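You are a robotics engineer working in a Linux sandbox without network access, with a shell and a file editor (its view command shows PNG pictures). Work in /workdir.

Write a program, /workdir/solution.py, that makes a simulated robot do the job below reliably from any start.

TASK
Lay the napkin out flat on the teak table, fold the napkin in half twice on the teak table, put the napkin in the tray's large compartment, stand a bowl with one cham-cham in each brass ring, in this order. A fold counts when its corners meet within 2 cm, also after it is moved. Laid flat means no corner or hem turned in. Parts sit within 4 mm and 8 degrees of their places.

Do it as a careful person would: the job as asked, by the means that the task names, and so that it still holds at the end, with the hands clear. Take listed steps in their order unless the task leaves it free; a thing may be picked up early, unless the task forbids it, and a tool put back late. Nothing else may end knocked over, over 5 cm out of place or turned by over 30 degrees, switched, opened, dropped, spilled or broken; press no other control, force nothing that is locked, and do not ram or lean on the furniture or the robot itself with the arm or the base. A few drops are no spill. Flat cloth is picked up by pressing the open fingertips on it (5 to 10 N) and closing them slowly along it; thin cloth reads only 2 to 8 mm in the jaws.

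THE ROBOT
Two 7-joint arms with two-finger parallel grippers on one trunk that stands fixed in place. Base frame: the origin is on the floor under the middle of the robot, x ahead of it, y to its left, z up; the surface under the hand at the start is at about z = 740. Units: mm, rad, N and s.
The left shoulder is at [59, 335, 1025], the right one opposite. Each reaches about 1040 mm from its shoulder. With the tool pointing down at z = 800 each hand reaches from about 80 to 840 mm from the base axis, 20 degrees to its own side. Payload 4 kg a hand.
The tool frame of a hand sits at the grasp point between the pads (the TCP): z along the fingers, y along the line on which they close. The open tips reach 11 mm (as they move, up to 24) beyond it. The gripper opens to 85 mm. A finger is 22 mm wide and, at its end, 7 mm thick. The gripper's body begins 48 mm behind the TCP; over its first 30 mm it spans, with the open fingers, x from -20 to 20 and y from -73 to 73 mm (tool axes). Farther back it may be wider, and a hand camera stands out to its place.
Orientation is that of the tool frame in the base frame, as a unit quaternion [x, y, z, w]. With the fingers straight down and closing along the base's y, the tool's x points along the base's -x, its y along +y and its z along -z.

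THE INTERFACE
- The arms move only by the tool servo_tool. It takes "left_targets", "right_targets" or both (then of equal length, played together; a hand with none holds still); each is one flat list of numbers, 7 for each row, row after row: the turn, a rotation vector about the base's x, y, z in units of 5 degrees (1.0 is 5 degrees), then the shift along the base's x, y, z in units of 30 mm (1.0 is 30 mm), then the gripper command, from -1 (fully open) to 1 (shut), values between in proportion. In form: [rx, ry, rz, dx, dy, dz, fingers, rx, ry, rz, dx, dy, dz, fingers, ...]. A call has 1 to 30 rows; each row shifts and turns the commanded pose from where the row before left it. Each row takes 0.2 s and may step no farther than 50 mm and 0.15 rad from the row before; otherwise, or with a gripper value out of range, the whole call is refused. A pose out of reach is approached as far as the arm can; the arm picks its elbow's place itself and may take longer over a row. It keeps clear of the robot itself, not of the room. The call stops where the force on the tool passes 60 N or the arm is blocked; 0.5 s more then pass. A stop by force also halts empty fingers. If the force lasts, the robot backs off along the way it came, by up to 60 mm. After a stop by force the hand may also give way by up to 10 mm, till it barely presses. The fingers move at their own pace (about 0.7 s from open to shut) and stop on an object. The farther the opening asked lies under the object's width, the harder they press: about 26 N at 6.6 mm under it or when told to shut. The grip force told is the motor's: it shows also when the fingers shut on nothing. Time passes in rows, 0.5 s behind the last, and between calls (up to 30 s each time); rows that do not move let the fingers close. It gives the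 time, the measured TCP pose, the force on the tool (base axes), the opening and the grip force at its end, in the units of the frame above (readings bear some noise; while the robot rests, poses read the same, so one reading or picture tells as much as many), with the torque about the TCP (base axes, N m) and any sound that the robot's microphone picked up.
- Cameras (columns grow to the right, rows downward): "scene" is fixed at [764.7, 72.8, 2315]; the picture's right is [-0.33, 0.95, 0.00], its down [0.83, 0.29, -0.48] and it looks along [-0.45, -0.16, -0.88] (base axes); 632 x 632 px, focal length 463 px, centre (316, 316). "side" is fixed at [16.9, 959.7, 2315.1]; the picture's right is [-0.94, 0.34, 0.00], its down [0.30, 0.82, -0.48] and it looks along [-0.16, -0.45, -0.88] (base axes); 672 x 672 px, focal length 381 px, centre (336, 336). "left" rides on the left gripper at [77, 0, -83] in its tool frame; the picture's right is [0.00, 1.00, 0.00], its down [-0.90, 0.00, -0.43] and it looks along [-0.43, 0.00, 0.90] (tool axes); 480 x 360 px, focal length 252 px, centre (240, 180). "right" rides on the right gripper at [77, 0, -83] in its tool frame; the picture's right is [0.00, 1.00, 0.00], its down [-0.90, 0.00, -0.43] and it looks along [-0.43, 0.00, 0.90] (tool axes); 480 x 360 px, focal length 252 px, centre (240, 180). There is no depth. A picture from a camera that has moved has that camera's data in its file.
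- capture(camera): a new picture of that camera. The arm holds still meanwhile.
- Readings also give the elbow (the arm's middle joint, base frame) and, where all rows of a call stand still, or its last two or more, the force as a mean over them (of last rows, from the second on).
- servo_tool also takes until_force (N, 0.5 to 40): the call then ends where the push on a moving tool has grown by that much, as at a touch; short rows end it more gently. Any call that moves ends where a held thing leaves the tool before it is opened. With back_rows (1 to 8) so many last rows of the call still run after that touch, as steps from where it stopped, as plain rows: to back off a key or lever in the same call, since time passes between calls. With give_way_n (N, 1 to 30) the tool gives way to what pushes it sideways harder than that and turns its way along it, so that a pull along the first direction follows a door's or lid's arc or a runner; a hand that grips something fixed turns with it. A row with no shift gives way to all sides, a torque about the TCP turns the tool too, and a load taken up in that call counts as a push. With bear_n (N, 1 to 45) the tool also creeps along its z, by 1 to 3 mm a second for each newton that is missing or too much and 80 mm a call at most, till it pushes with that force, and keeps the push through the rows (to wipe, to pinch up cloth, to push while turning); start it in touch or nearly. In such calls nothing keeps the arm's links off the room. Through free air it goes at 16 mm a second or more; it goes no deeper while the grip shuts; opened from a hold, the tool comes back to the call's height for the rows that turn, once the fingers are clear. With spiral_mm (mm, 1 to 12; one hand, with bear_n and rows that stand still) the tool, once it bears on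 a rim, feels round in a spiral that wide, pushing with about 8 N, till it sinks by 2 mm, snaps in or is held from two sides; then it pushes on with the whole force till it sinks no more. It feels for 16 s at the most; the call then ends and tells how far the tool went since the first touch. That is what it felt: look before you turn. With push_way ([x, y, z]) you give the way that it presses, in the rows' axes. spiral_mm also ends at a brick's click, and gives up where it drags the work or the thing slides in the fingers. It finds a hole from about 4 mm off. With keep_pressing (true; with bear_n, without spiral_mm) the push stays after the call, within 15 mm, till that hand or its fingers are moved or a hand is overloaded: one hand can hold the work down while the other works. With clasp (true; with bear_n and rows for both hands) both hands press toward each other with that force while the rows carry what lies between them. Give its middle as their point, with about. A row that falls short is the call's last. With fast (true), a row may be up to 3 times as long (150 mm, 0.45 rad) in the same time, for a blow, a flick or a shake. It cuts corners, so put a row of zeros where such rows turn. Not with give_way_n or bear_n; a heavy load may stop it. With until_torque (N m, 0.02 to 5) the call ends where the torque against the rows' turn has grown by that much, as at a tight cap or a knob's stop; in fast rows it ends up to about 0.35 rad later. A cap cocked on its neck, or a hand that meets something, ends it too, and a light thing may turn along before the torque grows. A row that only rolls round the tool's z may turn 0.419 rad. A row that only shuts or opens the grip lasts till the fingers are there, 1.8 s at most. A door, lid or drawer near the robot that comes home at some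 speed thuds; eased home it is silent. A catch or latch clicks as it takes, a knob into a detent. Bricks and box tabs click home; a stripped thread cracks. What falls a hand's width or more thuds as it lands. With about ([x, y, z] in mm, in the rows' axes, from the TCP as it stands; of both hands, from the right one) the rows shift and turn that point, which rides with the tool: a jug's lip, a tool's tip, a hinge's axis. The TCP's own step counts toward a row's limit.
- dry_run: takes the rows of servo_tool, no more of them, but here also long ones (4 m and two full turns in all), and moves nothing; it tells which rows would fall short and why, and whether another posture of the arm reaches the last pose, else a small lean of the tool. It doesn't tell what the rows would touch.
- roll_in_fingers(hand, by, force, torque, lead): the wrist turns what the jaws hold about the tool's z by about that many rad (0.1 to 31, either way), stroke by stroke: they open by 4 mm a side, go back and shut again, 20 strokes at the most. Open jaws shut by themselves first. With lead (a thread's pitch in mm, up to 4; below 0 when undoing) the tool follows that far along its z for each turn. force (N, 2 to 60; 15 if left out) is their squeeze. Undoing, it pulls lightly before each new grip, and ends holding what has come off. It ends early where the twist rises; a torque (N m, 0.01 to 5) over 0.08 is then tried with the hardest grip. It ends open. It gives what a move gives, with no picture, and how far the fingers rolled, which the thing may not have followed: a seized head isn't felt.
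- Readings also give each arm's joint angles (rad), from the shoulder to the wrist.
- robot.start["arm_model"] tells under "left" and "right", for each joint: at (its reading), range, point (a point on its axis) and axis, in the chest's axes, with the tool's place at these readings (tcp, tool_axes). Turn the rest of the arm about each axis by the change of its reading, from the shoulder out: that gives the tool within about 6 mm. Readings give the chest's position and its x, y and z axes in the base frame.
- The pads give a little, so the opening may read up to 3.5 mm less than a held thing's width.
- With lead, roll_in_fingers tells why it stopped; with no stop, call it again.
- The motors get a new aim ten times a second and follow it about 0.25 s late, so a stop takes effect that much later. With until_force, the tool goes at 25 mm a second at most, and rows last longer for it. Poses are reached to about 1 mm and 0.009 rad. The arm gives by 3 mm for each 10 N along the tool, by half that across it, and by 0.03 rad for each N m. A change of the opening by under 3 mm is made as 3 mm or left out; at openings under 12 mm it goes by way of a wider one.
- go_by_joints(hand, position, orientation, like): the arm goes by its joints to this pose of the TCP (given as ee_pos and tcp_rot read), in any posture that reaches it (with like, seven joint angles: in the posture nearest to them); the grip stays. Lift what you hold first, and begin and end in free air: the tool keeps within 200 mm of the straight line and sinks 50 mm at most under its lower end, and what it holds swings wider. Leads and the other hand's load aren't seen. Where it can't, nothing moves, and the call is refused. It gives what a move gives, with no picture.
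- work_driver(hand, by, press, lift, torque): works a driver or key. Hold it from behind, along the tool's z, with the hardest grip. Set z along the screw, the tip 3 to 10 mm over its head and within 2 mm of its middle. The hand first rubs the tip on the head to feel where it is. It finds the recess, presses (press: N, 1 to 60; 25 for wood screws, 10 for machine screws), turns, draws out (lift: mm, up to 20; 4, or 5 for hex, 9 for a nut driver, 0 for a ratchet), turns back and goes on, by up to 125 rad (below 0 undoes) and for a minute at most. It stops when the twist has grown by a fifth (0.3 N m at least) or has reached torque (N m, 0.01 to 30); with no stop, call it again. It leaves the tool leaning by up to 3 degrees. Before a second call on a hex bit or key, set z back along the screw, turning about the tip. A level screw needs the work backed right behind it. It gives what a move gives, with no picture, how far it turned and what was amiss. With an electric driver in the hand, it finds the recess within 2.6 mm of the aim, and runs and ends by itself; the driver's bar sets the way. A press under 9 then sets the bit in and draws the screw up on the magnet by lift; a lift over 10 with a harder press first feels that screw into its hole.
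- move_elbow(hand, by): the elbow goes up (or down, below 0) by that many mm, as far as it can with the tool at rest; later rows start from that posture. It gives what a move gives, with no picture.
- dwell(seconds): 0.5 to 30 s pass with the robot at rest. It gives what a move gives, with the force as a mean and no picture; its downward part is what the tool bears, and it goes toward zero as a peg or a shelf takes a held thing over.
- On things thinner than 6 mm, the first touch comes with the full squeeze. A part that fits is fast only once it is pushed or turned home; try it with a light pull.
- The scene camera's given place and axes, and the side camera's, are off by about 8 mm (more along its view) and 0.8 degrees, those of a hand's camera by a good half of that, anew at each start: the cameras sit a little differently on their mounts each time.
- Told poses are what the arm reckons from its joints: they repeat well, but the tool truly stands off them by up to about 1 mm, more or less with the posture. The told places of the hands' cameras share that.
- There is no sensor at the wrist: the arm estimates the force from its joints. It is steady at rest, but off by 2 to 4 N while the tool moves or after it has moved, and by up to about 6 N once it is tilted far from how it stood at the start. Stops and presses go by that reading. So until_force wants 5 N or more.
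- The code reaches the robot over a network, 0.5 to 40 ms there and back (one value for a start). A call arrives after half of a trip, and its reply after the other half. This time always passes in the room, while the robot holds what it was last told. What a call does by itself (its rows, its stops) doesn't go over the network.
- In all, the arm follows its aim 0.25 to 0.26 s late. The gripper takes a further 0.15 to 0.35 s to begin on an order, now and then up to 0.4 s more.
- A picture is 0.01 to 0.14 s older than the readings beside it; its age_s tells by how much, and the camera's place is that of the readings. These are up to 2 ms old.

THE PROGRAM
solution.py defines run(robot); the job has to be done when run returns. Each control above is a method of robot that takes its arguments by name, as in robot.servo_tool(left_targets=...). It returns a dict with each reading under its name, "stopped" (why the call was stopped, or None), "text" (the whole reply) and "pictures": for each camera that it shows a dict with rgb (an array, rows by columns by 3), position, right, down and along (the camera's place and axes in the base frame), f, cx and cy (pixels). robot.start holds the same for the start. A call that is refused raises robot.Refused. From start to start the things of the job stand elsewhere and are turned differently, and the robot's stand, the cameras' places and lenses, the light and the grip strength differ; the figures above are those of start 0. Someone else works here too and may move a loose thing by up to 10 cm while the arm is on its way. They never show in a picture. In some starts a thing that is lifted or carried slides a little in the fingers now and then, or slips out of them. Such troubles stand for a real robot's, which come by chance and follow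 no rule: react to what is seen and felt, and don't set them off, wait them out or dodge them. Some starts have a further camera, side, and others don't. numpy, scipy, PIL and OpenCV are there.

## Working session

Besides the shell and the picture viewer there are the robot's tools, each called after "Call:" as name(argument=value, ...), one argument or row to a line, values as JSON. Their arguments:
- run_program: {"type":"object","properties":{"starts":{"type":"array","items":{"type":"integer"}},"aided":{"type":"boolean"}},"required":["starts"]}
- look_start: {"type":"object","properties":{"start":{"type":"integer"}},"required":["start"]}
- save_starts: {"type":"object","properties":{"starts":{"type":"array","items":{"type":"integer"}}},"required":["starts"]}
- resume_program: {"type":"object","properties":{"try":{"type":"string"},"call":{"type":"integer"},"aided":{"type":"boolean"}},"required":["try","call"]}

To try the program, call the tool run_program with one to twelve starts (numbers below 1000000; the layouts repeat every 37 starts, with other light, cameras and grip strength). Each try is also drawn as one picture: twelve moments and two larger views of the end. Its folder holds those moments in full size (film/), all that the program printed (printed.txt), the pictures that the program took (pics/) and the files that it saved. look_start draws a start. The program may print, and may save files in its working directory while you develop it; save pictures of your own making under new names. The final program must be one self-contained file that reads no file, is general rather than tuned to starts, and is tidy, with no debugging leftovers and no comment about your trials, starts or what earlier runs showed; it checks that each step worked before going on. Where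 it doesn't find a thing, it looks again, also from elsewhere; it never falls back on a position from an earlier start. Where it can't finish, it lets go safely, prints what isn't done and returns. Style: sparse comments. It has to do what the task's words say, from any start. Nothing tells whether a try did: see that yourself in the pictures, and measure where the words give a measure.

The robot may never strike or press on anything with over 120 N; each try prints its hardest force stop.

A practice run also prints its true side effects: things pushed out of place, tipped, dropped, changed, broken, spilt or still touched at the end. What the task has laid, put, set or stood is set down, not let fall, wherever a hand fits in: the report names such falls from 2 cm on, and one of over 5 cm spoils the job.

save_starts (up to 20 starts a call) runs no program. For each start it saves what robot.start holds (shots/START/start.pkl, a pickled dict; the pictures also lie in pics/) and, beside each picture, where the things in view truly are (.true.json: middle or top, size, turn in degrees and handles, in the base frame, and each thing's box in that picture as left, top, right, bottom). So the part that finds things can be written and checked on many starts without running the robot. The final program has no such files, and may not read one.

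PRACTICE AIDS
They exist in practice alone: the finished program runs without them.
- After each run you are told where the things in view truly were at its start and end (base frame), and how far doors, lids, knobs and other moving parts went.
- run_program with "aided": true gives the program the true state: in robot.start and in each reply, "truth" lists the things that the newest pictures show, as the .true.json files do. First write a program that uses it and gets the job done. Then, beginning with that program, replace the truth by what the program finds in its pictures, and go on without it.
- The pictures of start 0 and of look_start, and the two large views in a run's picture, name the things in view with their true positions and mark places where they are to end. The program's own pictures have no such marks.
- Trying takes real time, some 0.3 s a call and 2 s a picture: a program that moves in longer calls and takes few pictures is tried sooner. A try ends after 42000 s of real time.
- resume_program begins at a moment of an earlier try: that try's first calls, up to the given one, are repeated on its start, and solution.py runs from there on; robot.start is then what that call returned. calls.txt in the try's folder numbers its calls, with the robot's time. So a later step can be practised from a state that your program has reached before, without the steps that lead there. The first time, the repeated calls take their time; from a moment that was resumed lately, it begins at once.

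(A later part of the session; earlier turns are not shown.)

```bash
cd /workdir; cat dev/p2.py dev/tail.py dev/x24.py dev/xd.py
```

```text
# ---------------------------------------------------------------- arms

def pose(xy, z, yaw, width, lean=(0, 0)):
    """Place of the fingertips, turn about the vertical, lean of the fingers toward x and y (degrees), and opening."""
    return np.array([xy[0], xy[1], z, yaw, lean[0], lean[1], width], float)


def changed(p, shift=(0, 0), z=None, width=None):
    return pose(p[:2] + shift, p[2] if z is None else z, p[3], p[6] if width is None else width, p[4:6])


def tool_frame(p):
    turn = Rotation.from_rotvec(np.radians([p[5], -p[4], 0])) * Rotation.from_euler('z', p[3], degrees=True) * DOWN
    beyond = np.sqrt(57 ** 2 - (p[6] / 2 - 6.3) ** 2) - 32.7
    return p[:3] - beyond * turn.apply([0, 0, 1]), turn


def posture(hand, p):
    """Joint angles for a pose with the elbow up, or None where the pose is out of easy reach."""
    tcp, turn = tool_frame(p)
    fingers = turn.apply([0, 0, 1])
    wrist = tcp - WRIST * fingers - SHOULDER[hand]
    span = norm(wrist)
    if not 265 < span < 716:
        return None
    upper = np.arccos(wrist[2] / span) - np.arccos((UPPER_ARM ** 2 + span ** 2 - FOREARM ** 2) / (2 * UPPER_ARM * span))
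    elbow = np.arccos((span ** 2 - UPPER_ARM ** 2 - FOREARM ** 2) / (2 * UPPER_ARM * FOREARM))
    bend = np.arccos(np.clip(np.append(np.sin(upper + elbow) * unit(wrist[:2]), np.cos(upper + elbow)) @ fingers, -1, 1))
    if bend > np.radians(107):
        return None
    swing, roll = SIDE[hand] * np.radians([heading(wrist), p[3] - heading(wrist)])
    return np.array([-swing, upper, 0, elbow, 0, bend, np.pi - roll])


def reaches(hand, p):
    return posture(hand, p) is not None


def leaned(hand, p, along=None, most=66):
    """The pose with the least extra lean that brings it into reach."""
    along = unit(p[:2] - SHOULDER[hand][:2]) if along is None else along
    for lean in sorted(range(-most, most + 1, 2), key=abs):
        tried = pose(p, p[2], p[3], p[6], p[4:6] + lean * along)
        if reaches(hand, tried):
            return tried
    raise Trouble(f'a place is out of the {hand} hand\'s reach')


def yaws(hand, xy, yaw, period):
    """All turns of that kind that the wrist can take at this place."""
    outward = heading(np.asarray(xy[:2]) - SHOULDER[hand][:2])
    return [turn for turn in yaw % period + np.arange(-720, 720, period) if 12 < SIDE[hand] * (turn - outward) < 348]


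def nearest(values, to):
    return min(values, key=lambda value: norm(value - to))


def view(hand, at, distance, yaw):
    """An open hand whose camera has this point in the clear part of its picture, as steeply as the arm allows."""
    outward = unit(at[:2] - SHOULDER[hand][:2])
    for lean in sorted(range(-30, 67, 3), key=abs):
        p = pose((0, 0), 0, yaw, OPEN, lean * outward - 10 * way(yaw))
        tcp, turn = tool_frame(p)
        p[:3] = at - turn.apply(CAMERA_AT + distance * np.array([-0.174, 0, 0.985])) - tcp
        if reaches(hand, p):
            return p
    raise Trouble(f'the {hand} camera cannot get a place into view')


def aside(hand):
    return leaned(hand, pose((300, 620 * SIDE[hand]), 1030, 100 * SIDE[hand], OPEN))


def foremost(p):
    """How far ahead the hand's camera, fingers or wrist come."""
    tcp, turn = tool_frame(p)
    return tcp[0] + max(turn.apply([CAMERA_AT, (0, 45, 0), (0, -45, 0), (0, 0, -150), (0, 0, -WRIST)])[:, 0] + (32, 20, 20, 55, 55))


def gap_between(first, second):
    """Room between two upright hands, each taken as discs for its wrist, camera and knuckles."""
    radii = np.array([54, 42, 25, 25])
    discs = [p[:2] + np.array([(0, 0), -77 * way(p[3]), 38 * way(p[3] + 90), 38 * way(p[3] - 90)]) for p in (first, second)]
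    return (np.linalg.norm(discs[0][:, None] - discs[1], axis=-1) - radii - radii[:, None]).min()


class Arms:
    """Both arms, moved through poses. A leg maps hands to poses; it may also give a step (mm) and a least count of rows."""

    def __init__(self, robot):
        self.robot, self.reading = robot, dict(robot.start)
        self.offsets = {hand: mount_offset(robot.start['pictures'][hand]) for hand in HANDS}
        self.pose = {hand: self.measured(hand, OPEN) for hand in HANDS}
        self.drift, self.wall = {}, np.inf

    def measured(self, hand, width):
        turn, tcp = Rotation.from_quat(self.reading[hand + '_tcp_rot']), np.array(self.reading[hand + '_ee_pos'])
        fingers = turn.apply([0, 0, 1])
        p = pose((0, 0), 0, 0, width, np.degrees(np.arccos(np.clip(-fingers[2], -1, 1))) * unit(fingers[:2]))
        origin, unturned = tool_frame(p)
        yaw = np.degrees((turn * unturned.inv()).as_rotvec() @ -fingers)
        rough = heading(tcp - WRIST * fingers - SHOULDER[hand])
        rough += SIDE[hand] * (180 - np.degrees(self.reading[hand + '_joint angles'][6]))
        p[:4] = *(tcp - origin), yaw + 360 * round((rough - yaw) / 360)
        return p

    def width(self, hand):
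        return self.reading[hand + '_grip_width']

    def force(self, hand):
        return np.array(self.reading[hand + '_ft_force'])

    def look(self, hand, past_fingers=False):
        return Shot(self.robot.capture(camera=hand)['pictures'][hand], self.offsets[hand], past_fingers)

    def move(self, *legs, rest=0):
        hands = [hand for hand in HANDS if any(hand in leg for leg in legs)]
        path = [{hand: self.pose[hand] for hand in hands}]
        for leg in legs:
            start = path[-1]
            change = {hand: leg.get(hand, start[hand]) - start[hand] for hand in hands}
            shift = max(norm(tool_frame(start[hand] + change[hand])[0] - tool_frame(start[hand])[0]) for hand in hands)
            turn = max(abs(change[hand][3]) + norm(change[hand][4:6]) for hand in hands)
            count = int(np.ceil(max(leg.get('rows', 1), shift / leg.get('step', 43), turn / 8.4)))
            path += [{hand: start[hand] + change[hand] * (k + 1) / count for hand in hands} for k in range(count)]
        if any(foremost(p) > max(self.wall, foremost(path[0][hand])) for poses in path for hand, p in poses.items()):
            raise Trouble('a hand would come too near the wall')
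        path += path[-1:] * rest
        for first in range(0, len(path) - 1, 30):
            self.play(path[first:first + 31])
        self.drift.update({hand: 0.7 * (self.reading[hand + '_ee_pos'] - tool_frame(p)[0]).clip(-5, 5)
                           for hand, p in path[-1].items() if rest and p[2] > CLOTH + 20})

    def play(self, path):
        rows = {}
        for hand in path[0]:
            frames = [tool_frame(poses[hand]) for poses in path]
            frames[0] = frames[0][0] + self.drift.pop(hand, 0), frames[0][1]
            rows[hand + '_targets'] = [
                float(value) for (here, turn), (there, new_turn), poses in zip(frames, frames[1:], path[1:])
                for value in (*(new_turn * turn.inv()).as_rotvec(degrees=True) / 5, *(there - here) / 30,
                              np.clip(1 - 2 * poses[hand][6] / OPEN, -1, 1))]
        self.follow(path[-1], self.robot.servo_tool, **rows)

    def follow(self, targets, control, **arguments):
        try:
            self.reading.update(control(**arguments))
        except self.robot.Refused as refusal:
            raise Trouble(f'a move was refused: {refusal}') from None
        short = any(norm(tool_frame(p)[0] - self.reading[hand + '_ee_pos']) > 12 for hand, p in targets.items())
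        if short or self.reading['stopped'] or 'out of reach' in self.reading['text']:
            self.pose.update({hand: self.measured(hand, p[6]) for hand, p in targets.items()})
            raise Trouble(self.reading['stopped'] or 'a hand fell short')
        self.pose.update(targets)

    def route(self, start, targets):
        """Legs along straight lines, leaning where the way leaves easy reach."""
        count = 1 + int(max(norm(p[:3] - start[hand][:3]) for hand, p in targets.items()) / 130)
        return [{hand: leaned(hand, start[hand] + (p - start[hand]) * (k + 1) / count) for hand, p in targets.items()}
                for k in range(count)]

    def travel(self, targets):
        """Takes empty hands over all that is on the table. A hand with no target steps aside."""
        targets = {hand: targets.get(hand, aside(hand)) for hand in HANDS}

        def high(poses):
            return {hand: leaned(hand, changed(p, z=max(p[2], CLEAR))) for hand, p in poses.items()}

        if min(p[2] for p in self.pose.values()) < CLEAR - 1:
            self.move(high(self.pose))
        above = high(targets)
        try:
            self.move(*self.route(self.pose, above), rest=1)
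            astray = [hand for hand in HANDS if abs(self.reading[hand + '_joint angles'][2]) > 1.5]
        except Trouble:
            astray = sorted(HANDS, key=lambda hand: SIDE[hand] * (self.pose[hand][1] - above[hand][1]))
        for hand in astray:
            tcp, turn = tool_frame(above[hand])
            self.drift.pop(hand, None)
            self.follow({hand: above[hand]}, self.robot.go_by_joints, hand=hand, position=tcp.tolist(),
                        orientation=turn.as_quat().tolist(), like=posture(hand, above[hand]).tolist())
        if astray or min(p[2] for p in targets.values()) < CLEAR:
            self.move(targets, rest=2)


# ======== practice only
import os, pickle, time, traceback, functools
np.set_printoptions(precision=1, suppress=True, linewidth=200)
LOG = open('log.txt', 'w', buffering=1)
RUN, START = int(os.path.basename(os.getcwd()).split('_')[0]), int(os.getcwd().split('start')[-1].split('_')[0])
D = dict(n=0, depth=0, calls=0, truth={}, step='', t=0, scene=None)
def log(*a): print(' ' * D['depth'] + ' '.join(str(x) for x in a), file=LOG)
def meet(q):
    q = np.array(q); return [round(norm(q[i] - q[j])) for i, j in ((0, 1), (1, 2), (2, 3), (3, 0), (0, 2), (1, 3))]
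class Proxy:
    def __init__(s, r): s.r = r; s.start = r.start; s.Refused = r.Refused
    def __getattr__(s, name):
        def call(**kw):
            D['calls'] += 1; rep = getattr(s.r, name)(**kw); D['t'] = rep.get('time', D['t'])
            if name == 'capture':
                h = kw['camera']; f = f"cap_{D['n']:03d}_{h}_{D['step']}.pkl"; D['n'] += 1
                pickle.dump(dict(D['arms'].reading, **rep, offsets=D['arms'].offsets), open(f, 'wb'))
                for t in rep.get('truth', []): D['truth'][t['name']] = [u for u in rep['truth'] if u['name'] == t['name']]
                log(f"#{D['calls']}", f)
            else:
                hs = [h for h in HANDS if h + '_targets' in kw or kw.get('hand') == h]
                odd = [l[:200] for l in rep['text'].split('\n') if 'out of reach' in l or 'sound' in l or 'heard' in l]
                log(f"#{D['calls']}", name[:5], rep['time'], *(f"{h[0]} {np.array(rep[h + '_ee_pos'])} F{np.array(rep[h + '_ft_force'])} w{rep[h + '_grip_width']}/{rep[h + '_grip_force']}" for h in hs), rep['stopped'] or '', odd or '')
            return rep
        return call
def traced(cls, *names):
    for name in names:
        def wrap(f, name=name):
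            @functools.wraps(f)
            def g(s, *a, **k):
                if name in ('spread', 'toss', 'fold_first', 'fold_second', 'stow', 'smooth', 'serve') and D['scene']:
                    save = dict(offsets=D['arms'].offsets, pose=D['arms'].pose, **{x: getattr(D['scene'], x) for x in ('table', 'tray', 'plate', 'bowls', 'napkin')})
                    pickle.dump(save, open(f"state_{D['calls']}_{name}.pkl", 'wb'))
                log('>', name, *[x for x in a if isinstance(x, (str, int, float, dict, np.ndarray)) and 'Corner' not in str(x)]); D['depth'] += 1; old = D['step']; D['step'] = name
                try: r = f(s, *a, **k)
                except Trouble as e: log('TROUBLE', e); D['last'] = name + '!'; raise
                finally: D['depth'] -= 1; D['step'] = old
                T = D['truth']
                if name == 'look_at_napkin':
                    log('= cloth', r.centre, 'area %.3f' % (r.area / NAPKIN ** 2), r.whole, 'flat', r.lies_flat(), 'rect', np.sort(cv2.minAreaRect(r.outline.astype('f'))[1]), 'quad', r.quadrangle().round().astype(int).tolist(), [(k.place.round().astype(int).tolist(), round(float(k.square), 2), round(float(k.pattern), 2)) for k in r.corners])
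                    if 'napkin' in T: t = T['napkin'][0]; log('= TRUE', np.array(t['own_corners']).astype(int).tolist(), t['lies_open'], t['top_z'], 'meet', meet(t['own_corners']))
                    D['looks'] = D.get('looks', 0) + 1
                    pickle.dump(dict(rgb=r.plan.rgb.astype('u1'), origin=r.plan.origin, outline=r.outline, corners=[(k.place, k.square, k.pattern) for k in r.corners], truth=T.get('napkin'), after=D.get('last', '') + D.get('tag', '')), open(f"cloth_{D['looks']:02d}.pkl", 'wb'))
                elif name == 'survey':
                    log('= table', s.table.ravel(), 'tray', s.tray.ravel(), 'plate', s.plate, 'bowls', *s.bowls, 'napkin', s.napkin)
                    log('= TRUE', {n: [t['centre'][:2] for t in T.get(n, [])] for n in ('teal tray', 'sweets plate', 'steel katori bowl')})
                elif name == 'find_bowl': log('= bowl', s.scene.bowls[a[1]], r, 'rings', *s.rings, 'TRUE', [t['centre'] for t in T.get('steel katori bowl', [])])
                elif r is not None and name != 'lay_flat': log('=', r)
                if name in ('spread', 'pull_apart', 'toss', 'fold_first', 'fold_second', 'stow', 'smooth'): D['last'] = name + (' '.join(map(str, a[1:])) if name == 'spread' else '')
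                return r
            return g
        setattr(cls, name, wrap(getattr(cls, name)))
traced(Scene, 'survey', 'look_at_napkin')
traced(Server, 'find_bowl', 'find_loose_sweet', 'fill', 'move_bowl', 'find_places', 'stand', 'serve', 'push_plate', 'put_back')
traced(Folder, 'centred', 'pinch', 'pull_apart', 'spread', 'toss', 'let_go', 'fold_first', 'fold_second', 'stow', 'smooth')
_arms, _scene = Arms.__init__, Scene.__init__
def _a(s, robot): D['arms'] = s; _arms(s, robot)
def _s(s, arms): D['scene'] = s; _scene(s, arms)
Arms.__init__, Scene.__init__ = _a, _s
_run = run
def run(robot):
    t = time.time()
    try: globals().get('trial', _run)(Proxy(robot))
    except Exception as e: log(traceback.format_exc()); print('EXC', repr(e))
    log('real', round(time.time() - t))
def truth(robot, what, origin=(0, 0, 0)):
    rep = robot.r.capture(camera='scene'); D['calls'] += 1
    t = [t for t in rep.get('truth', []) if t['name'] == 'napkin']
    if t: log('RESULT', what, (np.array(t[0]['own_corners']) - origin).round().astype(int).tolist(), [D['arms'].width(h) for h in HANDS])
def hook(robot):
    def fold(s, grips, moves, centre, least=1.0):
        s.pinch(grips, least=least); s.folded, s.scene.napkin = True, centre
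        if len(grips) == 1:
            h, = grips; log('GRIP', h, grips[h], 'start', moves[0][3][h], 'end', moves[0][-1][h])
            s.arms.move(*moves[0][:3]); truth(robot, 'chang', s.arms.pose[h][:3]); moves = [moves[0][3:], moves[1]]
        for legs in moves: s.arms.move(*legs)
< truncated lines 265-310 >
...hand, spot, yaw, width), z=None); g[2] += 3
    f.hover({hand: g}); arms.look(hand)
    p = f.press({hand: g}, force)[hand]; log('press z', p[2] - TABLE)
    spin = np.array([way(turn), way(turn + 90)])
    q = pose(C + (p[:2] - C) @ spin, p[2], p[3] + turn, p[6], p[4:6])
    arms.move({hand: p}, {hand: q, 'step': 4}, rest=1)
    K1 = tell(robot, f'  slid {turn:.1f} deg', C, K)
    arms.move({hand: changed(q, z=q[2] + 12), 'step': 6}, {hand: changed(q, z=q[2] + 40)})
    return tell(robot, f'dressed i{inset} F{force} w{width}', C, K)
def settle(f, cloth, robot, by=70, lift=36):
    arms = f.arms
    corners = cloth.quadrangle()
    corners = np.roll(corners, -np.argmax([unit(corners[k - 3] - corners[k]) @ way(25) for k in range(4)]), 0)
    crease = unit(corners[1] - corners[0])
    spot = corners[:2].mean(0) - 8 * crease + 12 * left_of(crease)
    end = np.array([spot[0] + 20, max(f.scene.tray[1, 1] + 55, spot[1] - by)])
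    hand = min(HANDS, key=lambda hand: max(norm(place - SHOULDER[hand][:2]) for place in (spot, end)))
    grips = {hand: f.grip(hand, spot, heading(crease) + 180 * SIDE[hand], 40) + (0, 0, 0.5, 0, *(7 * left_of(crease)), 0)}
    f.hover(grips)
    f.pinch(grips, {hand: left_of(crease)})
    tell(robot, '  scooped', corners[0])
    hold = by_corners(0, [hand]); f.scene.napkin = end + (0, 70)
    arms.move(hold.at(end + (0, 30), lift, step=12), hold.at(end, 14, step=10))
    tell(robot, '  dragged', end - (70, 0))
    arms.move(dict(hold.at(end - (0, 10), 14, 24), rows=2), {}, {}, hold.at(end - (0, 24), 20, 24, step=8), hold.at(end - (0, 30), 26, 24, step=8), hold.at(end - (0, 30), 70, 24))
def report(robot, what, v, before=None):
    K = corners(robot); m = K[1:3, :2].mean(0); u = -left_of(v)
    s = f"{what}: max {max(meet(K))} v {((K[:, :2] - m) @ v).round()} u {((K[:, :2] - m) @ u).round()} z {(K[:, 2] - 740).round()}"
    if before is not None: s += f" moved v {((K - before)[:, :2] @ v).round()} u {((K - before)[:, :2] @ u).round()}"
    log('RESULT', s); print(s.replace('. ', ' ').replace('.]', ']'))
    return K
def frame(cloth, toward=25):
    c = cloth.quadrangle()
    c = np.roll(c, -np.argmax([unit(c[k - 3] - c[k]) @ way(toward) for k in range(4)]), 0)
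    u = unit(c[1] - c[0] + c[2] - c[3])
    return c, u, left_of(u)
```

```bash
cd /workdir; cat dev/p3.py
```

```text
# ---------------------------------------------------------------- the table

class Scene:
    """What was last seen on the teak table."""

    def __init__(self, arms):
        self.arms = arms
        self.table = self.tray = self.plate = self.napkin = None
        self.bowls, self.shots, self.serving = [], [], False

    def look_pair(self, centre, spread, distance):
        self.arms.travel({hand: view(hand, np.array([centre[0], centre[1] + spread * side, TABLE]), distance, 90 * side)
                          for hand, side in SIDE.items()})
        return [self.arms.look(hand) for hand in HANDS]

    def look_at(self, hand, at, distance, yaw=None):
        """A plan of the level of this point, from a camera above it."""
        if yaw is None:
            yaw = nearest(yaws(hand, at, self.arms.pose[hand][3], 10), self.arms.pose[hand][3])
        self.arms.travel({hand: view(hand, at, distance, yaw)})
        return Plan([self.arms.look(hand)], at[2], at, 0.5 * distance, distance / 300)

    def look_wide(self, centre):
        self.shots += self.look_pair((np.clip(centre[0] - 60, 450, 640), np.clip(centre[1], -280, 330)), 300, 500)

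    def find_top(self):
        """Looks down from above the table's middle, as far as that is known, until the middle stays where it is."""
        first = [Shot(self.arms.robot.start['pictures'][hand], self.arms.offsets[hand]) for hand in HANDS]
        aim = None
        for blind in ((600, 0), (600, -250), (600, 300), (450, 0)):
            self.table = find_table(Plan(self.shots + first, TABLE, (600, 0), (500, 900), 4))
            centre = blind if self.table is None else self.table.mean(0)
            if aim is not None and norm(np.subtract(centre, aim)) < 90:
                return
            aim = centre
            self.look_wide(aim)
        if self.table is None:
            raise Trouble('the teak table cannot be found')

    def survey(self):
        self.shots = []
        for shift in ((0, 0), (-120, 50), (120, -50)):
            if self.table is None:
                self.find_top()
            else:
                self.look_wide(self.table.mean(0) + shift)
            self.arms.wall = self.table[1, 0] + 5
            near = self.table.mean(0) - (70, 0) + shift if self.napkin is None or any(shift) else self.napkin
            self.shots += self.look_pair(near, 95, 340)
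            missing = self.take_stock()
            if not missing:
                return
        raise Trouble(f'{missing} cannot be found')

    def take_stock(self):
        """Finds the things in the survey's shots; tells what is missing."""
        area = self.table.mean(0), (self.table[1] - self.table[0]) / 2 + 30, 1.5
        plan = Plan(self.shots, TRAY_RIM, *area)
        tray, plates = find_tray(plan, inside(self.table, plan.xy, 20)), find_dishes(plan, PLATE_RADIUS, inside(self.table, plan.xy, 30))
        if tray is None or not plates:
            return 'the tray' if plates else 'the plate'
        self.tray, self.plate = tray, plates[0]
        plan = Plan(self.shots, TABLE + BOWL_HEIGHT, *area)
        bowls = find_dishes(plan, BOWL_RADIUS, inside(self.table, plan.xy, 15) & ~plan.within(self.plate, 90))
        bowls = [bowl for bowl in bowls if self.serving or not inside(tray, bowl)]
        if len(bowls) < 2:
            return 'a bowl'
        self.bowls = bowls[:2]
        plan = Plan(self.shots, CLOTH, *area)
        try:
            self.napkin = Cloth(plan, self.off_dishes(plan)).centre
        except Trouble:
            return 'the napkin'

    def dishes(self):
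        return [(self.plate, PLATE_RADIUS)] + [(bowl, BOWL_RADIUS) for bowl in self.bowls]

    def off_dishes(self, plan):
        return np.all([inside(self.table, plan.xy, -20)] + [~plan.within(c, radius + 6) for c, radius in self.dishes()], 0)

    def disturbed(self, shots, cloth):
        """Whether a dish or the tray shows where there was none."""
        for z, radius, known in ((PLATE_RIM, PLATE_RADIUS, [self.plate]), (TABLE + BOWL_HEIGHT, BOWL_RADIUS, self.bowls)):
            plan = Plan(shots, z, self.napkin, 300, 1.5)
            allowed = inside(self.table, plan.xy, 20) & ~inside(self.tray, plan.xy) & (cloth.plan.at(cloth.mask, plan.xy) < 0.5)
            found = find_dishes(plan, radius, allowed & (radius == PLATE_RADIUS or ~plan.within(self.plate, 90)))
            if any(norm(nearest(known, centre) - centre) > 25 for centre in found):
                return True
        return (plan.teal & inside(self.table, plan.xy) & ~inside(self.tray, plan.xy, -25)).sum() * plan.scale ** 2 > 1500

    def look_at_napkin(self, shots=None):
        for distance in (340, 340, 440, 520, 340):
            if distance > 500:
                self.survey()
            shots = shots or self.look_pair(self.napkin, 0.28 * distance, distance)
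            with contextlib.suppress(Trouble):
                plan = Plan(shots, CLOTH, self.napkin, 260, 1.0)
                cloth = Cloth(plan, self.off_dishes(plan))
                self.napkin = cloth.centre
                if cloth.whole:
                    if self.disturbed(shots, cloth):
                        self.survey()
                    return cloth
            shots = None
        raise Trouble('the napkin cannot be seen whole')

    def floor(self, xy):
        if inside(self.tray, xy):
            return TRAY_FLOOR
        return PLATE_FLOOR if norm(xy - self.plate) < PLATE_RADIUS - 10 else TABLE

    def free(self, xy, margin):
        """Whether a place is this far from the table's edges, the dishes and the tray's walls."""
        low, high = self.tray
        compartment = np.array([(high[0] - TRAY_SIZE[1], low[1]), high])
        return (inside(self.table, xy, margin) and all(norm(xy - centre) > radius + margin for centre, radius in self.dishes())
                and (not inside(self.tray, xy, -margin) or inside(compartment, xy, margin + 6)))

    def free_spot(self, bowl, hands, near, leftmost=-np.inf):
        """The free place nearest to a point where these hands can stand and take this bowl."""
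        spots = np.mgrid[tuple(slice(low + 65, high - 65, 10) for low, high in self.table.T)].reshape(2, -1).T
        good = ~inside(self.tray, spots, -70) & (spots[:, 1] > leftmost)
        others = [dish for dish in self.dishes() if norm(dish[0] - bowl) > 30]
        for centre, radius in others + ([] if inside(self.tray, self.napkin) else [(self.napkin, 130)]):
            good &= np.linalg.norm(spots - centre, axis=1) > radius + BOWL_RADIUS + 25
        for hand in hands:
            good &= abs(np.linalg.norm(spots - SHOULDER[hand][:2], axis=1) - 485) < 205
        if not good.any():
            raise Trouble('there is no free place for a bowl')
        return nearest(spots[good], near)


def inside(box, xy, margin=0):
    return ((xy > box[0] + margin) & (xy < box[1] - margin)).all(-1)


def nearer_hand(xy):
    return 'left' if xy[1] > 0 else 'right'


# ---------------------------------------------------------------- bowls and sweets

class Server:
    """Moves the dishes and the cham-chams."""

    def __init__(self, scene):
        self.scene, self.arms = scene, scene.arms
        self.rings, self.taken_from = [], {}

    def find_bowl(self, hand, index, yaw=None):
        """Looks into a bowl and notes its place; tells how many cham-chams it holds."""
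        bowls = self.scene.bowls
        for distance in (210, 380, 210):
            rim = self.scene.floor(bowls[index]) + BOWL_HEIGHT
            plan = self.scene.look_at(hand, np.append(bowls[index], rim), distance, yaw)
            found = find_dishes(plan, BOWL_RADIUS, ~plan.within(bowls[1 - index], 50) & ~plan.within(self.scene.plate, 70))
            if found:
                moved, bowls[index] = norm(found[0] - bowls[index]), found[0]
                if moved < 25 and distance < 300:
                    plan = Plan(plan.shots, rim - 14, found[0], 60, 0.8)
                    return len(find_sweets(plan, plan.within(found[0], 19)))
        raise Trouble('a bowl is not where it was')

    def find_loose_sweet(self):
        """The hand for a cham-cham that is in no bowl, its centre and its heading."""
        scene = self.scene

        def loose(plan):
            allowed = [inside(scene.table, plan.xy)] + [~plan.within(bowl, BOWL_RADIUS + 8) for bowl in scene.bowls]
            return find_sweets(plan, np.all(allowed, 0))

        def places():
            yield scene.plate
            scene.survey()
            plan = Plan(scene.shots, TABLE + 12, scene.table.mean(0), (scene.table[1] - scene.table[0]) / 2, 1.5)
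            yield from (centre for centre, _ in loose(plan))
            yield from (scene.plate, *scene.bowls, (scene.plate + np.mean(scene.bowls, 0)) / 2)

        for place in places():
            hand = nearer_hand(place + (0, 100))
            for distance in (270, 190, 190):
                found = loose(scene.look_at(hand, np.append(place, scene.floor(place) + SWEET_HEIGHT / 2), distance))
                if not found:
                    break
                centre, along = min(found, key=lambda sweet: norm(sweet[0] - place))
                if distance < 200 and norm(centre - place) < 15:
                    return hand, centre, along
                place = centre
        raise Trouble('no loose cham-cham can be found')

    def take(self, hand, grip, squeezed, thickness):
        """Comes down round a thing, grips it and lifts it just clear of the dishes."""
        arms = self.arms
        above = leaned(hand, changed(grip, z=TABLE + 65))
        arms.move({hand: above}, {hand: changed(grip, z=grip[2] + 22), 'step': 22}, {hand: grip, 'step': 11})
        self.taken_from[hand] = grip
        arms.move({hand: changed(grip, width=squeezed), 'rows': 3}, rest=2)
        if abs(arms.width(hand) - thickness) > 4:
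            raise Trouble('the grip missed')
        lift = TABLE + CARRY - self.scene.floor(grip[:2])
        arms.move({hand: changed(grip, z=grip[2] + lift, width=squeezed), 'step': 14})

    def carry(self, hand, to):
        arms = self.arms
        thickness = arms.width(hand)
        arms.move(*(dict(leg, step=32) for leg in arms.route(arms.pose, {hand: to})), rest=2)
        if arms.width(hand) < thickness - 2:
            raise Trouble('a thing has slipped out')

    def set_down(self, hand, at):
        held = self.arms.pose[hand][6]
        self.arms.move({hand: changed(at, z=at[2] + 7, width=held), 'step': 14},
                       {hand: changed(at, width=held), 'step': 4}, rest=2)
        self.taken_from.pop(hand, None)
        self.arms.move({hand: at, 'rows': 3}, {}, {hand: changed(at, z=at[2] + 30), 'step': 15})

    def put_back(self):
        """Returns whatever a hand still holds to where it came from."""
        for hand, grip in list(self.taken_from.items()):
            del self.taken_from[hand]
            held = self.arms.pose[hand]
            if self.arms.width(hand) > held[6] + 1.5:
                height = grip[2] + TABLE + CARRY - self.scene.floor(grip[:2])
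                self.arms.move({hand: changed(held, z=height), 'step': 14})
                self.carry(hand, changed(grip, z=height, width=held[6]))
                self.set_down(hand, grip)

    def fill(self, index):
        """Sees to it that a bowl holds a cham-cham."""
        scene, arms = self.scene, self.arms
        if self.find_bowl(nearer_hand(scene.bowls[index]), index):
            return
        hand, centre, along = self.find_loose_sweet()
        bowl = scene.bowls[index]
        yaw = nearest(yaws(hand, centre, along, 180), arms.pose[hand][3])
        grip = leaned(hand, pose(centre, scene.floor(centre) + 5, yaw, 40), most=16)
        arms.travel({hand: changed(grip, z=CLEAR)})
        self.take(hand, grip, SWEET_WIDTH - 3, SWEET_WIDTH)
        yaw = nearest(yaws(hand, bowl, yaw, 10), yaw)
        self.carry(hand, leaned(hand, changed(arms.pose[hand], bowl + 45 * way(yaw) - centre) + (0, 0, 0, yaw - grip[3], 0, 0, 0)))
        plan = Plan([arms.look(hand)], scene.floor(bowl) + BOWL_HEIGHT, bowl, 90, 0.8)
        found = find_dishes(plan, BOWL_RADIUS, plan.within(bowl, 40))
        if not found:
            raise Trouble('a bowl is not where it was')
        scene.bowls[index] = found[0]
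        down = leaned(hand, pose(found[0], scene.floor(bowl) + 9.5, yaw, 34), most=16)
        self.carry(hand, changed(down, z=arms.pose[hand][2], width=arms.pose[hand][6]))
        self.set_down(hand, down)
        if not self.find_bowl(hand, index):
            raise Trouble('the cham-cham is not in the bowl')

    def bowl_grips(self, hand, index, goal):
        """Poses for taking a bowl and for standing it at the goal, leaning alike so that it stays level."""
        scene = self.scene
        others = [dish for k, dish in enumerate(scene.dishes()) if k != index + 1]

        def options(place, lean):
            for yaw in yaws(hand, place, 0, 15):
                grip = pose(place, scene.floor(place) + 15, yaw, OPEN, lean * way(yaw))
                fingers = [place + side * 46 * way(yaw + 90) for side in (1, -1)]
                free = all(norm(finger - centre) > radius + 13 for finger in fingers for centre, radius in others)
                across = not inside(scene.tray, place) or abs(way(yaw)[0]) > 0.6
                if free and across and reaches(hand, grip) and reaches(hand, changed(grip, z=grip[2] + CARRY)):
                    yield grip

        for lean in sorted(range(-15, 16, 3), key=abs):
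            pairs = list(itertools.product(options(scene.bowls[index], lean), options(goal, lean)))
            if pairs:
                return min(pairs, key=lambda pair: abs(pair[0][3] - pair[1][3]) + 0.3 * abs(pair[1][3] - 160 * SIDE[hand]))

    def held_at(self, hand):
        """How far the rim of the held bowl lies ahead of the fingertips, or None where it does not show."""
        p = self.arms.pose[hand]
        plan = Plan([self.arms.look(hand, past_fingers=True)], TABLE + CARRY + BOWL_HEIGHT, p, 60, 0.5)
        seen = plan.peaks(plan.ovals(BOWL_RADIUS, BOWL_RADIUS)[0] * plan.within(p[:2], 16), 0.3, 50)
        return (seen[0] - p[:2]) @ way(p[3]) if seen else None

    def move_bowl(self, hand, index, goal, ring=None):
        scene, arms = self.scene, self.arms
        grips = self.bowl_grips(hand, index, goal)
        if grips:
            sweets = self.find_bowl(hand, index, grips[0][3])
            grips = self.bowl_grips(hand, index, goal)
        if not grips:
            raise Trouble('a bowl cannot be gripped')
        grip, down = grips
        arms.travel({hand: changed(grip, z=CLEAR)})
        self.take(hand, grip, 68, 2 * BOWL_RADIUS)
        held, before = changed(down, z=arms.pose[hand][2], width=68), self.held_at(hand)
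        if ring is not None:
            self.carry(hand, leaned(hand, changed(held, 50 * way(held[3]))))
            found = find_rings(Plan([arms.look(hand)], RING_TOP, goal, 85, 0.5))
            if not found or norm(nearest(found, goal) - goal) > 30:
                raise Trouble('a ring is not where it was')
            goal = self.rings[ring] = nearest(found, goal)
        self.carry(hand, changed(held, goal - held[:2]))
        after = self.held_at(hand)
        slide = 0 if after is None else after - np.clip(before or 0, -5, 5)
        self.set_down(hand, changed(down, goal - slide * way(held[3]) - down[:2]))
        scene.bowls[index] = goal
        if self.find_bowl(hand, index, down[3]) < sweets:
            raise Trouble('a cham-cham has left its bowl')

    def find_places(self):
        """Notes the rings; one that a bowl hides is taken to be where it was, unless the tray has moved."""
        scene = self.scene
        middle = np.array([scene.tray[0, 0] + 55, scene.tray[:, 1].mean(), RING_TOP])
        hand = nearer_hand(middle)
        for yaw in (90, 270, 180):
            self.arms.travel({hand: view(hand, middle, 300, yaw * SIDE[hand])})
            rings = find_rings(Plan([self.arms.look(hand)], RING_TOP, middle, (110, 130), 0.6))
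            for bowl in scene.bowls:
                if inside(scene.tray, bowl) and all(norm(bowl - ring) > 50 for ring in rings):
                    rings.append(nearest([ring for ring in self.rings if norm(ring - bowl) < 25] or [bowl], bowl))
            if len(rings) == 2:
                self.rings = sorted(rings, key=lambda ring: ring[1])
                return
        raise Trouble('the rings cannot be found')

    def stand(self, index, ring):
        """Takes a bowl to a ring, by way of the table where no hand reaches both, until it sits in its middle."""
        scene = self.scene
        for _ in range(4):
            bowl, goal = scene.bowls[index], self.rings[ring]
            hands = [hand for hand in (nearer_hand(goal), OTHER[nearer_hand(goal)]) if self.bowl_grips(hand, index, goal)]
            if not hands:
                self.move_bowl(nearer_hand(bowl), index, scene.free_spot(bowl, HANDS, (bowl + goal) / 2))
                continue
            self.move_bowl(hands[0], index, goal, ring)
            if norm(scene.bowls[index] - self.rings[ring]) < 3.2:
                return
        raise Trouble('a bowl does not sit in its ring')

    def serve(self):
        scene = self.scene
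        scene.survey()
        for index in (0, 1):
            self.fill(index)
        self.find_places()
        scene.serving = True
        order = min(((0, 1), (1, 0)), key=lambda order: sum(
            np.sqrt(norm(scene.bowls[index] - ring)) for index, ring in zip(order, self.rings)))
        for ring, index in enumerate(order):
            if norm(scene.bowls[index] - self.rings[ring]) > 3.2:
                self.stand(index, ring)
        for ring, index in enumerate(order):
            sweets = self.find_bowl(nearer_hand(self.rings[ring]), index)
            if sweets != 1 or norm(scene.bowls[index] - self.rings[ring]) > 6:
                raise Trouble('a ring is not served')

    def push_plate(self, by):
        """Slides the plate to the left with shut fingers."""
        hand = 'left'
        plan = self.scene.look_at(hand, np.append(self.scene.plate, PLATE_RIM), 300, 180)
        found = find_dishes(plan, PLATE_RADIUS)
        if not found or norm(found[0] - self.scene.plate) > 15:
            raise Trouble('the plate is not where it was')
        start = leaned(hand, pose(found[0] - (0, PLATE_RADIUS + 17), TABLE + 7, 180, 0))
        end = leaned(hand, changed(start, (0, by + 9)))
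        self.arms.travel({hand: changed(start, z=CLEAR)})
        self.arms.move({hand: changed(start, z=TABLE + 35)}, {hand: start, 'step': 14}, {hand: end, 'step': 5}, {},
                       {hand: changed(end, (0, -8)), 'step': 8})
        self.scene.plate = found[0] + (0, by)
```

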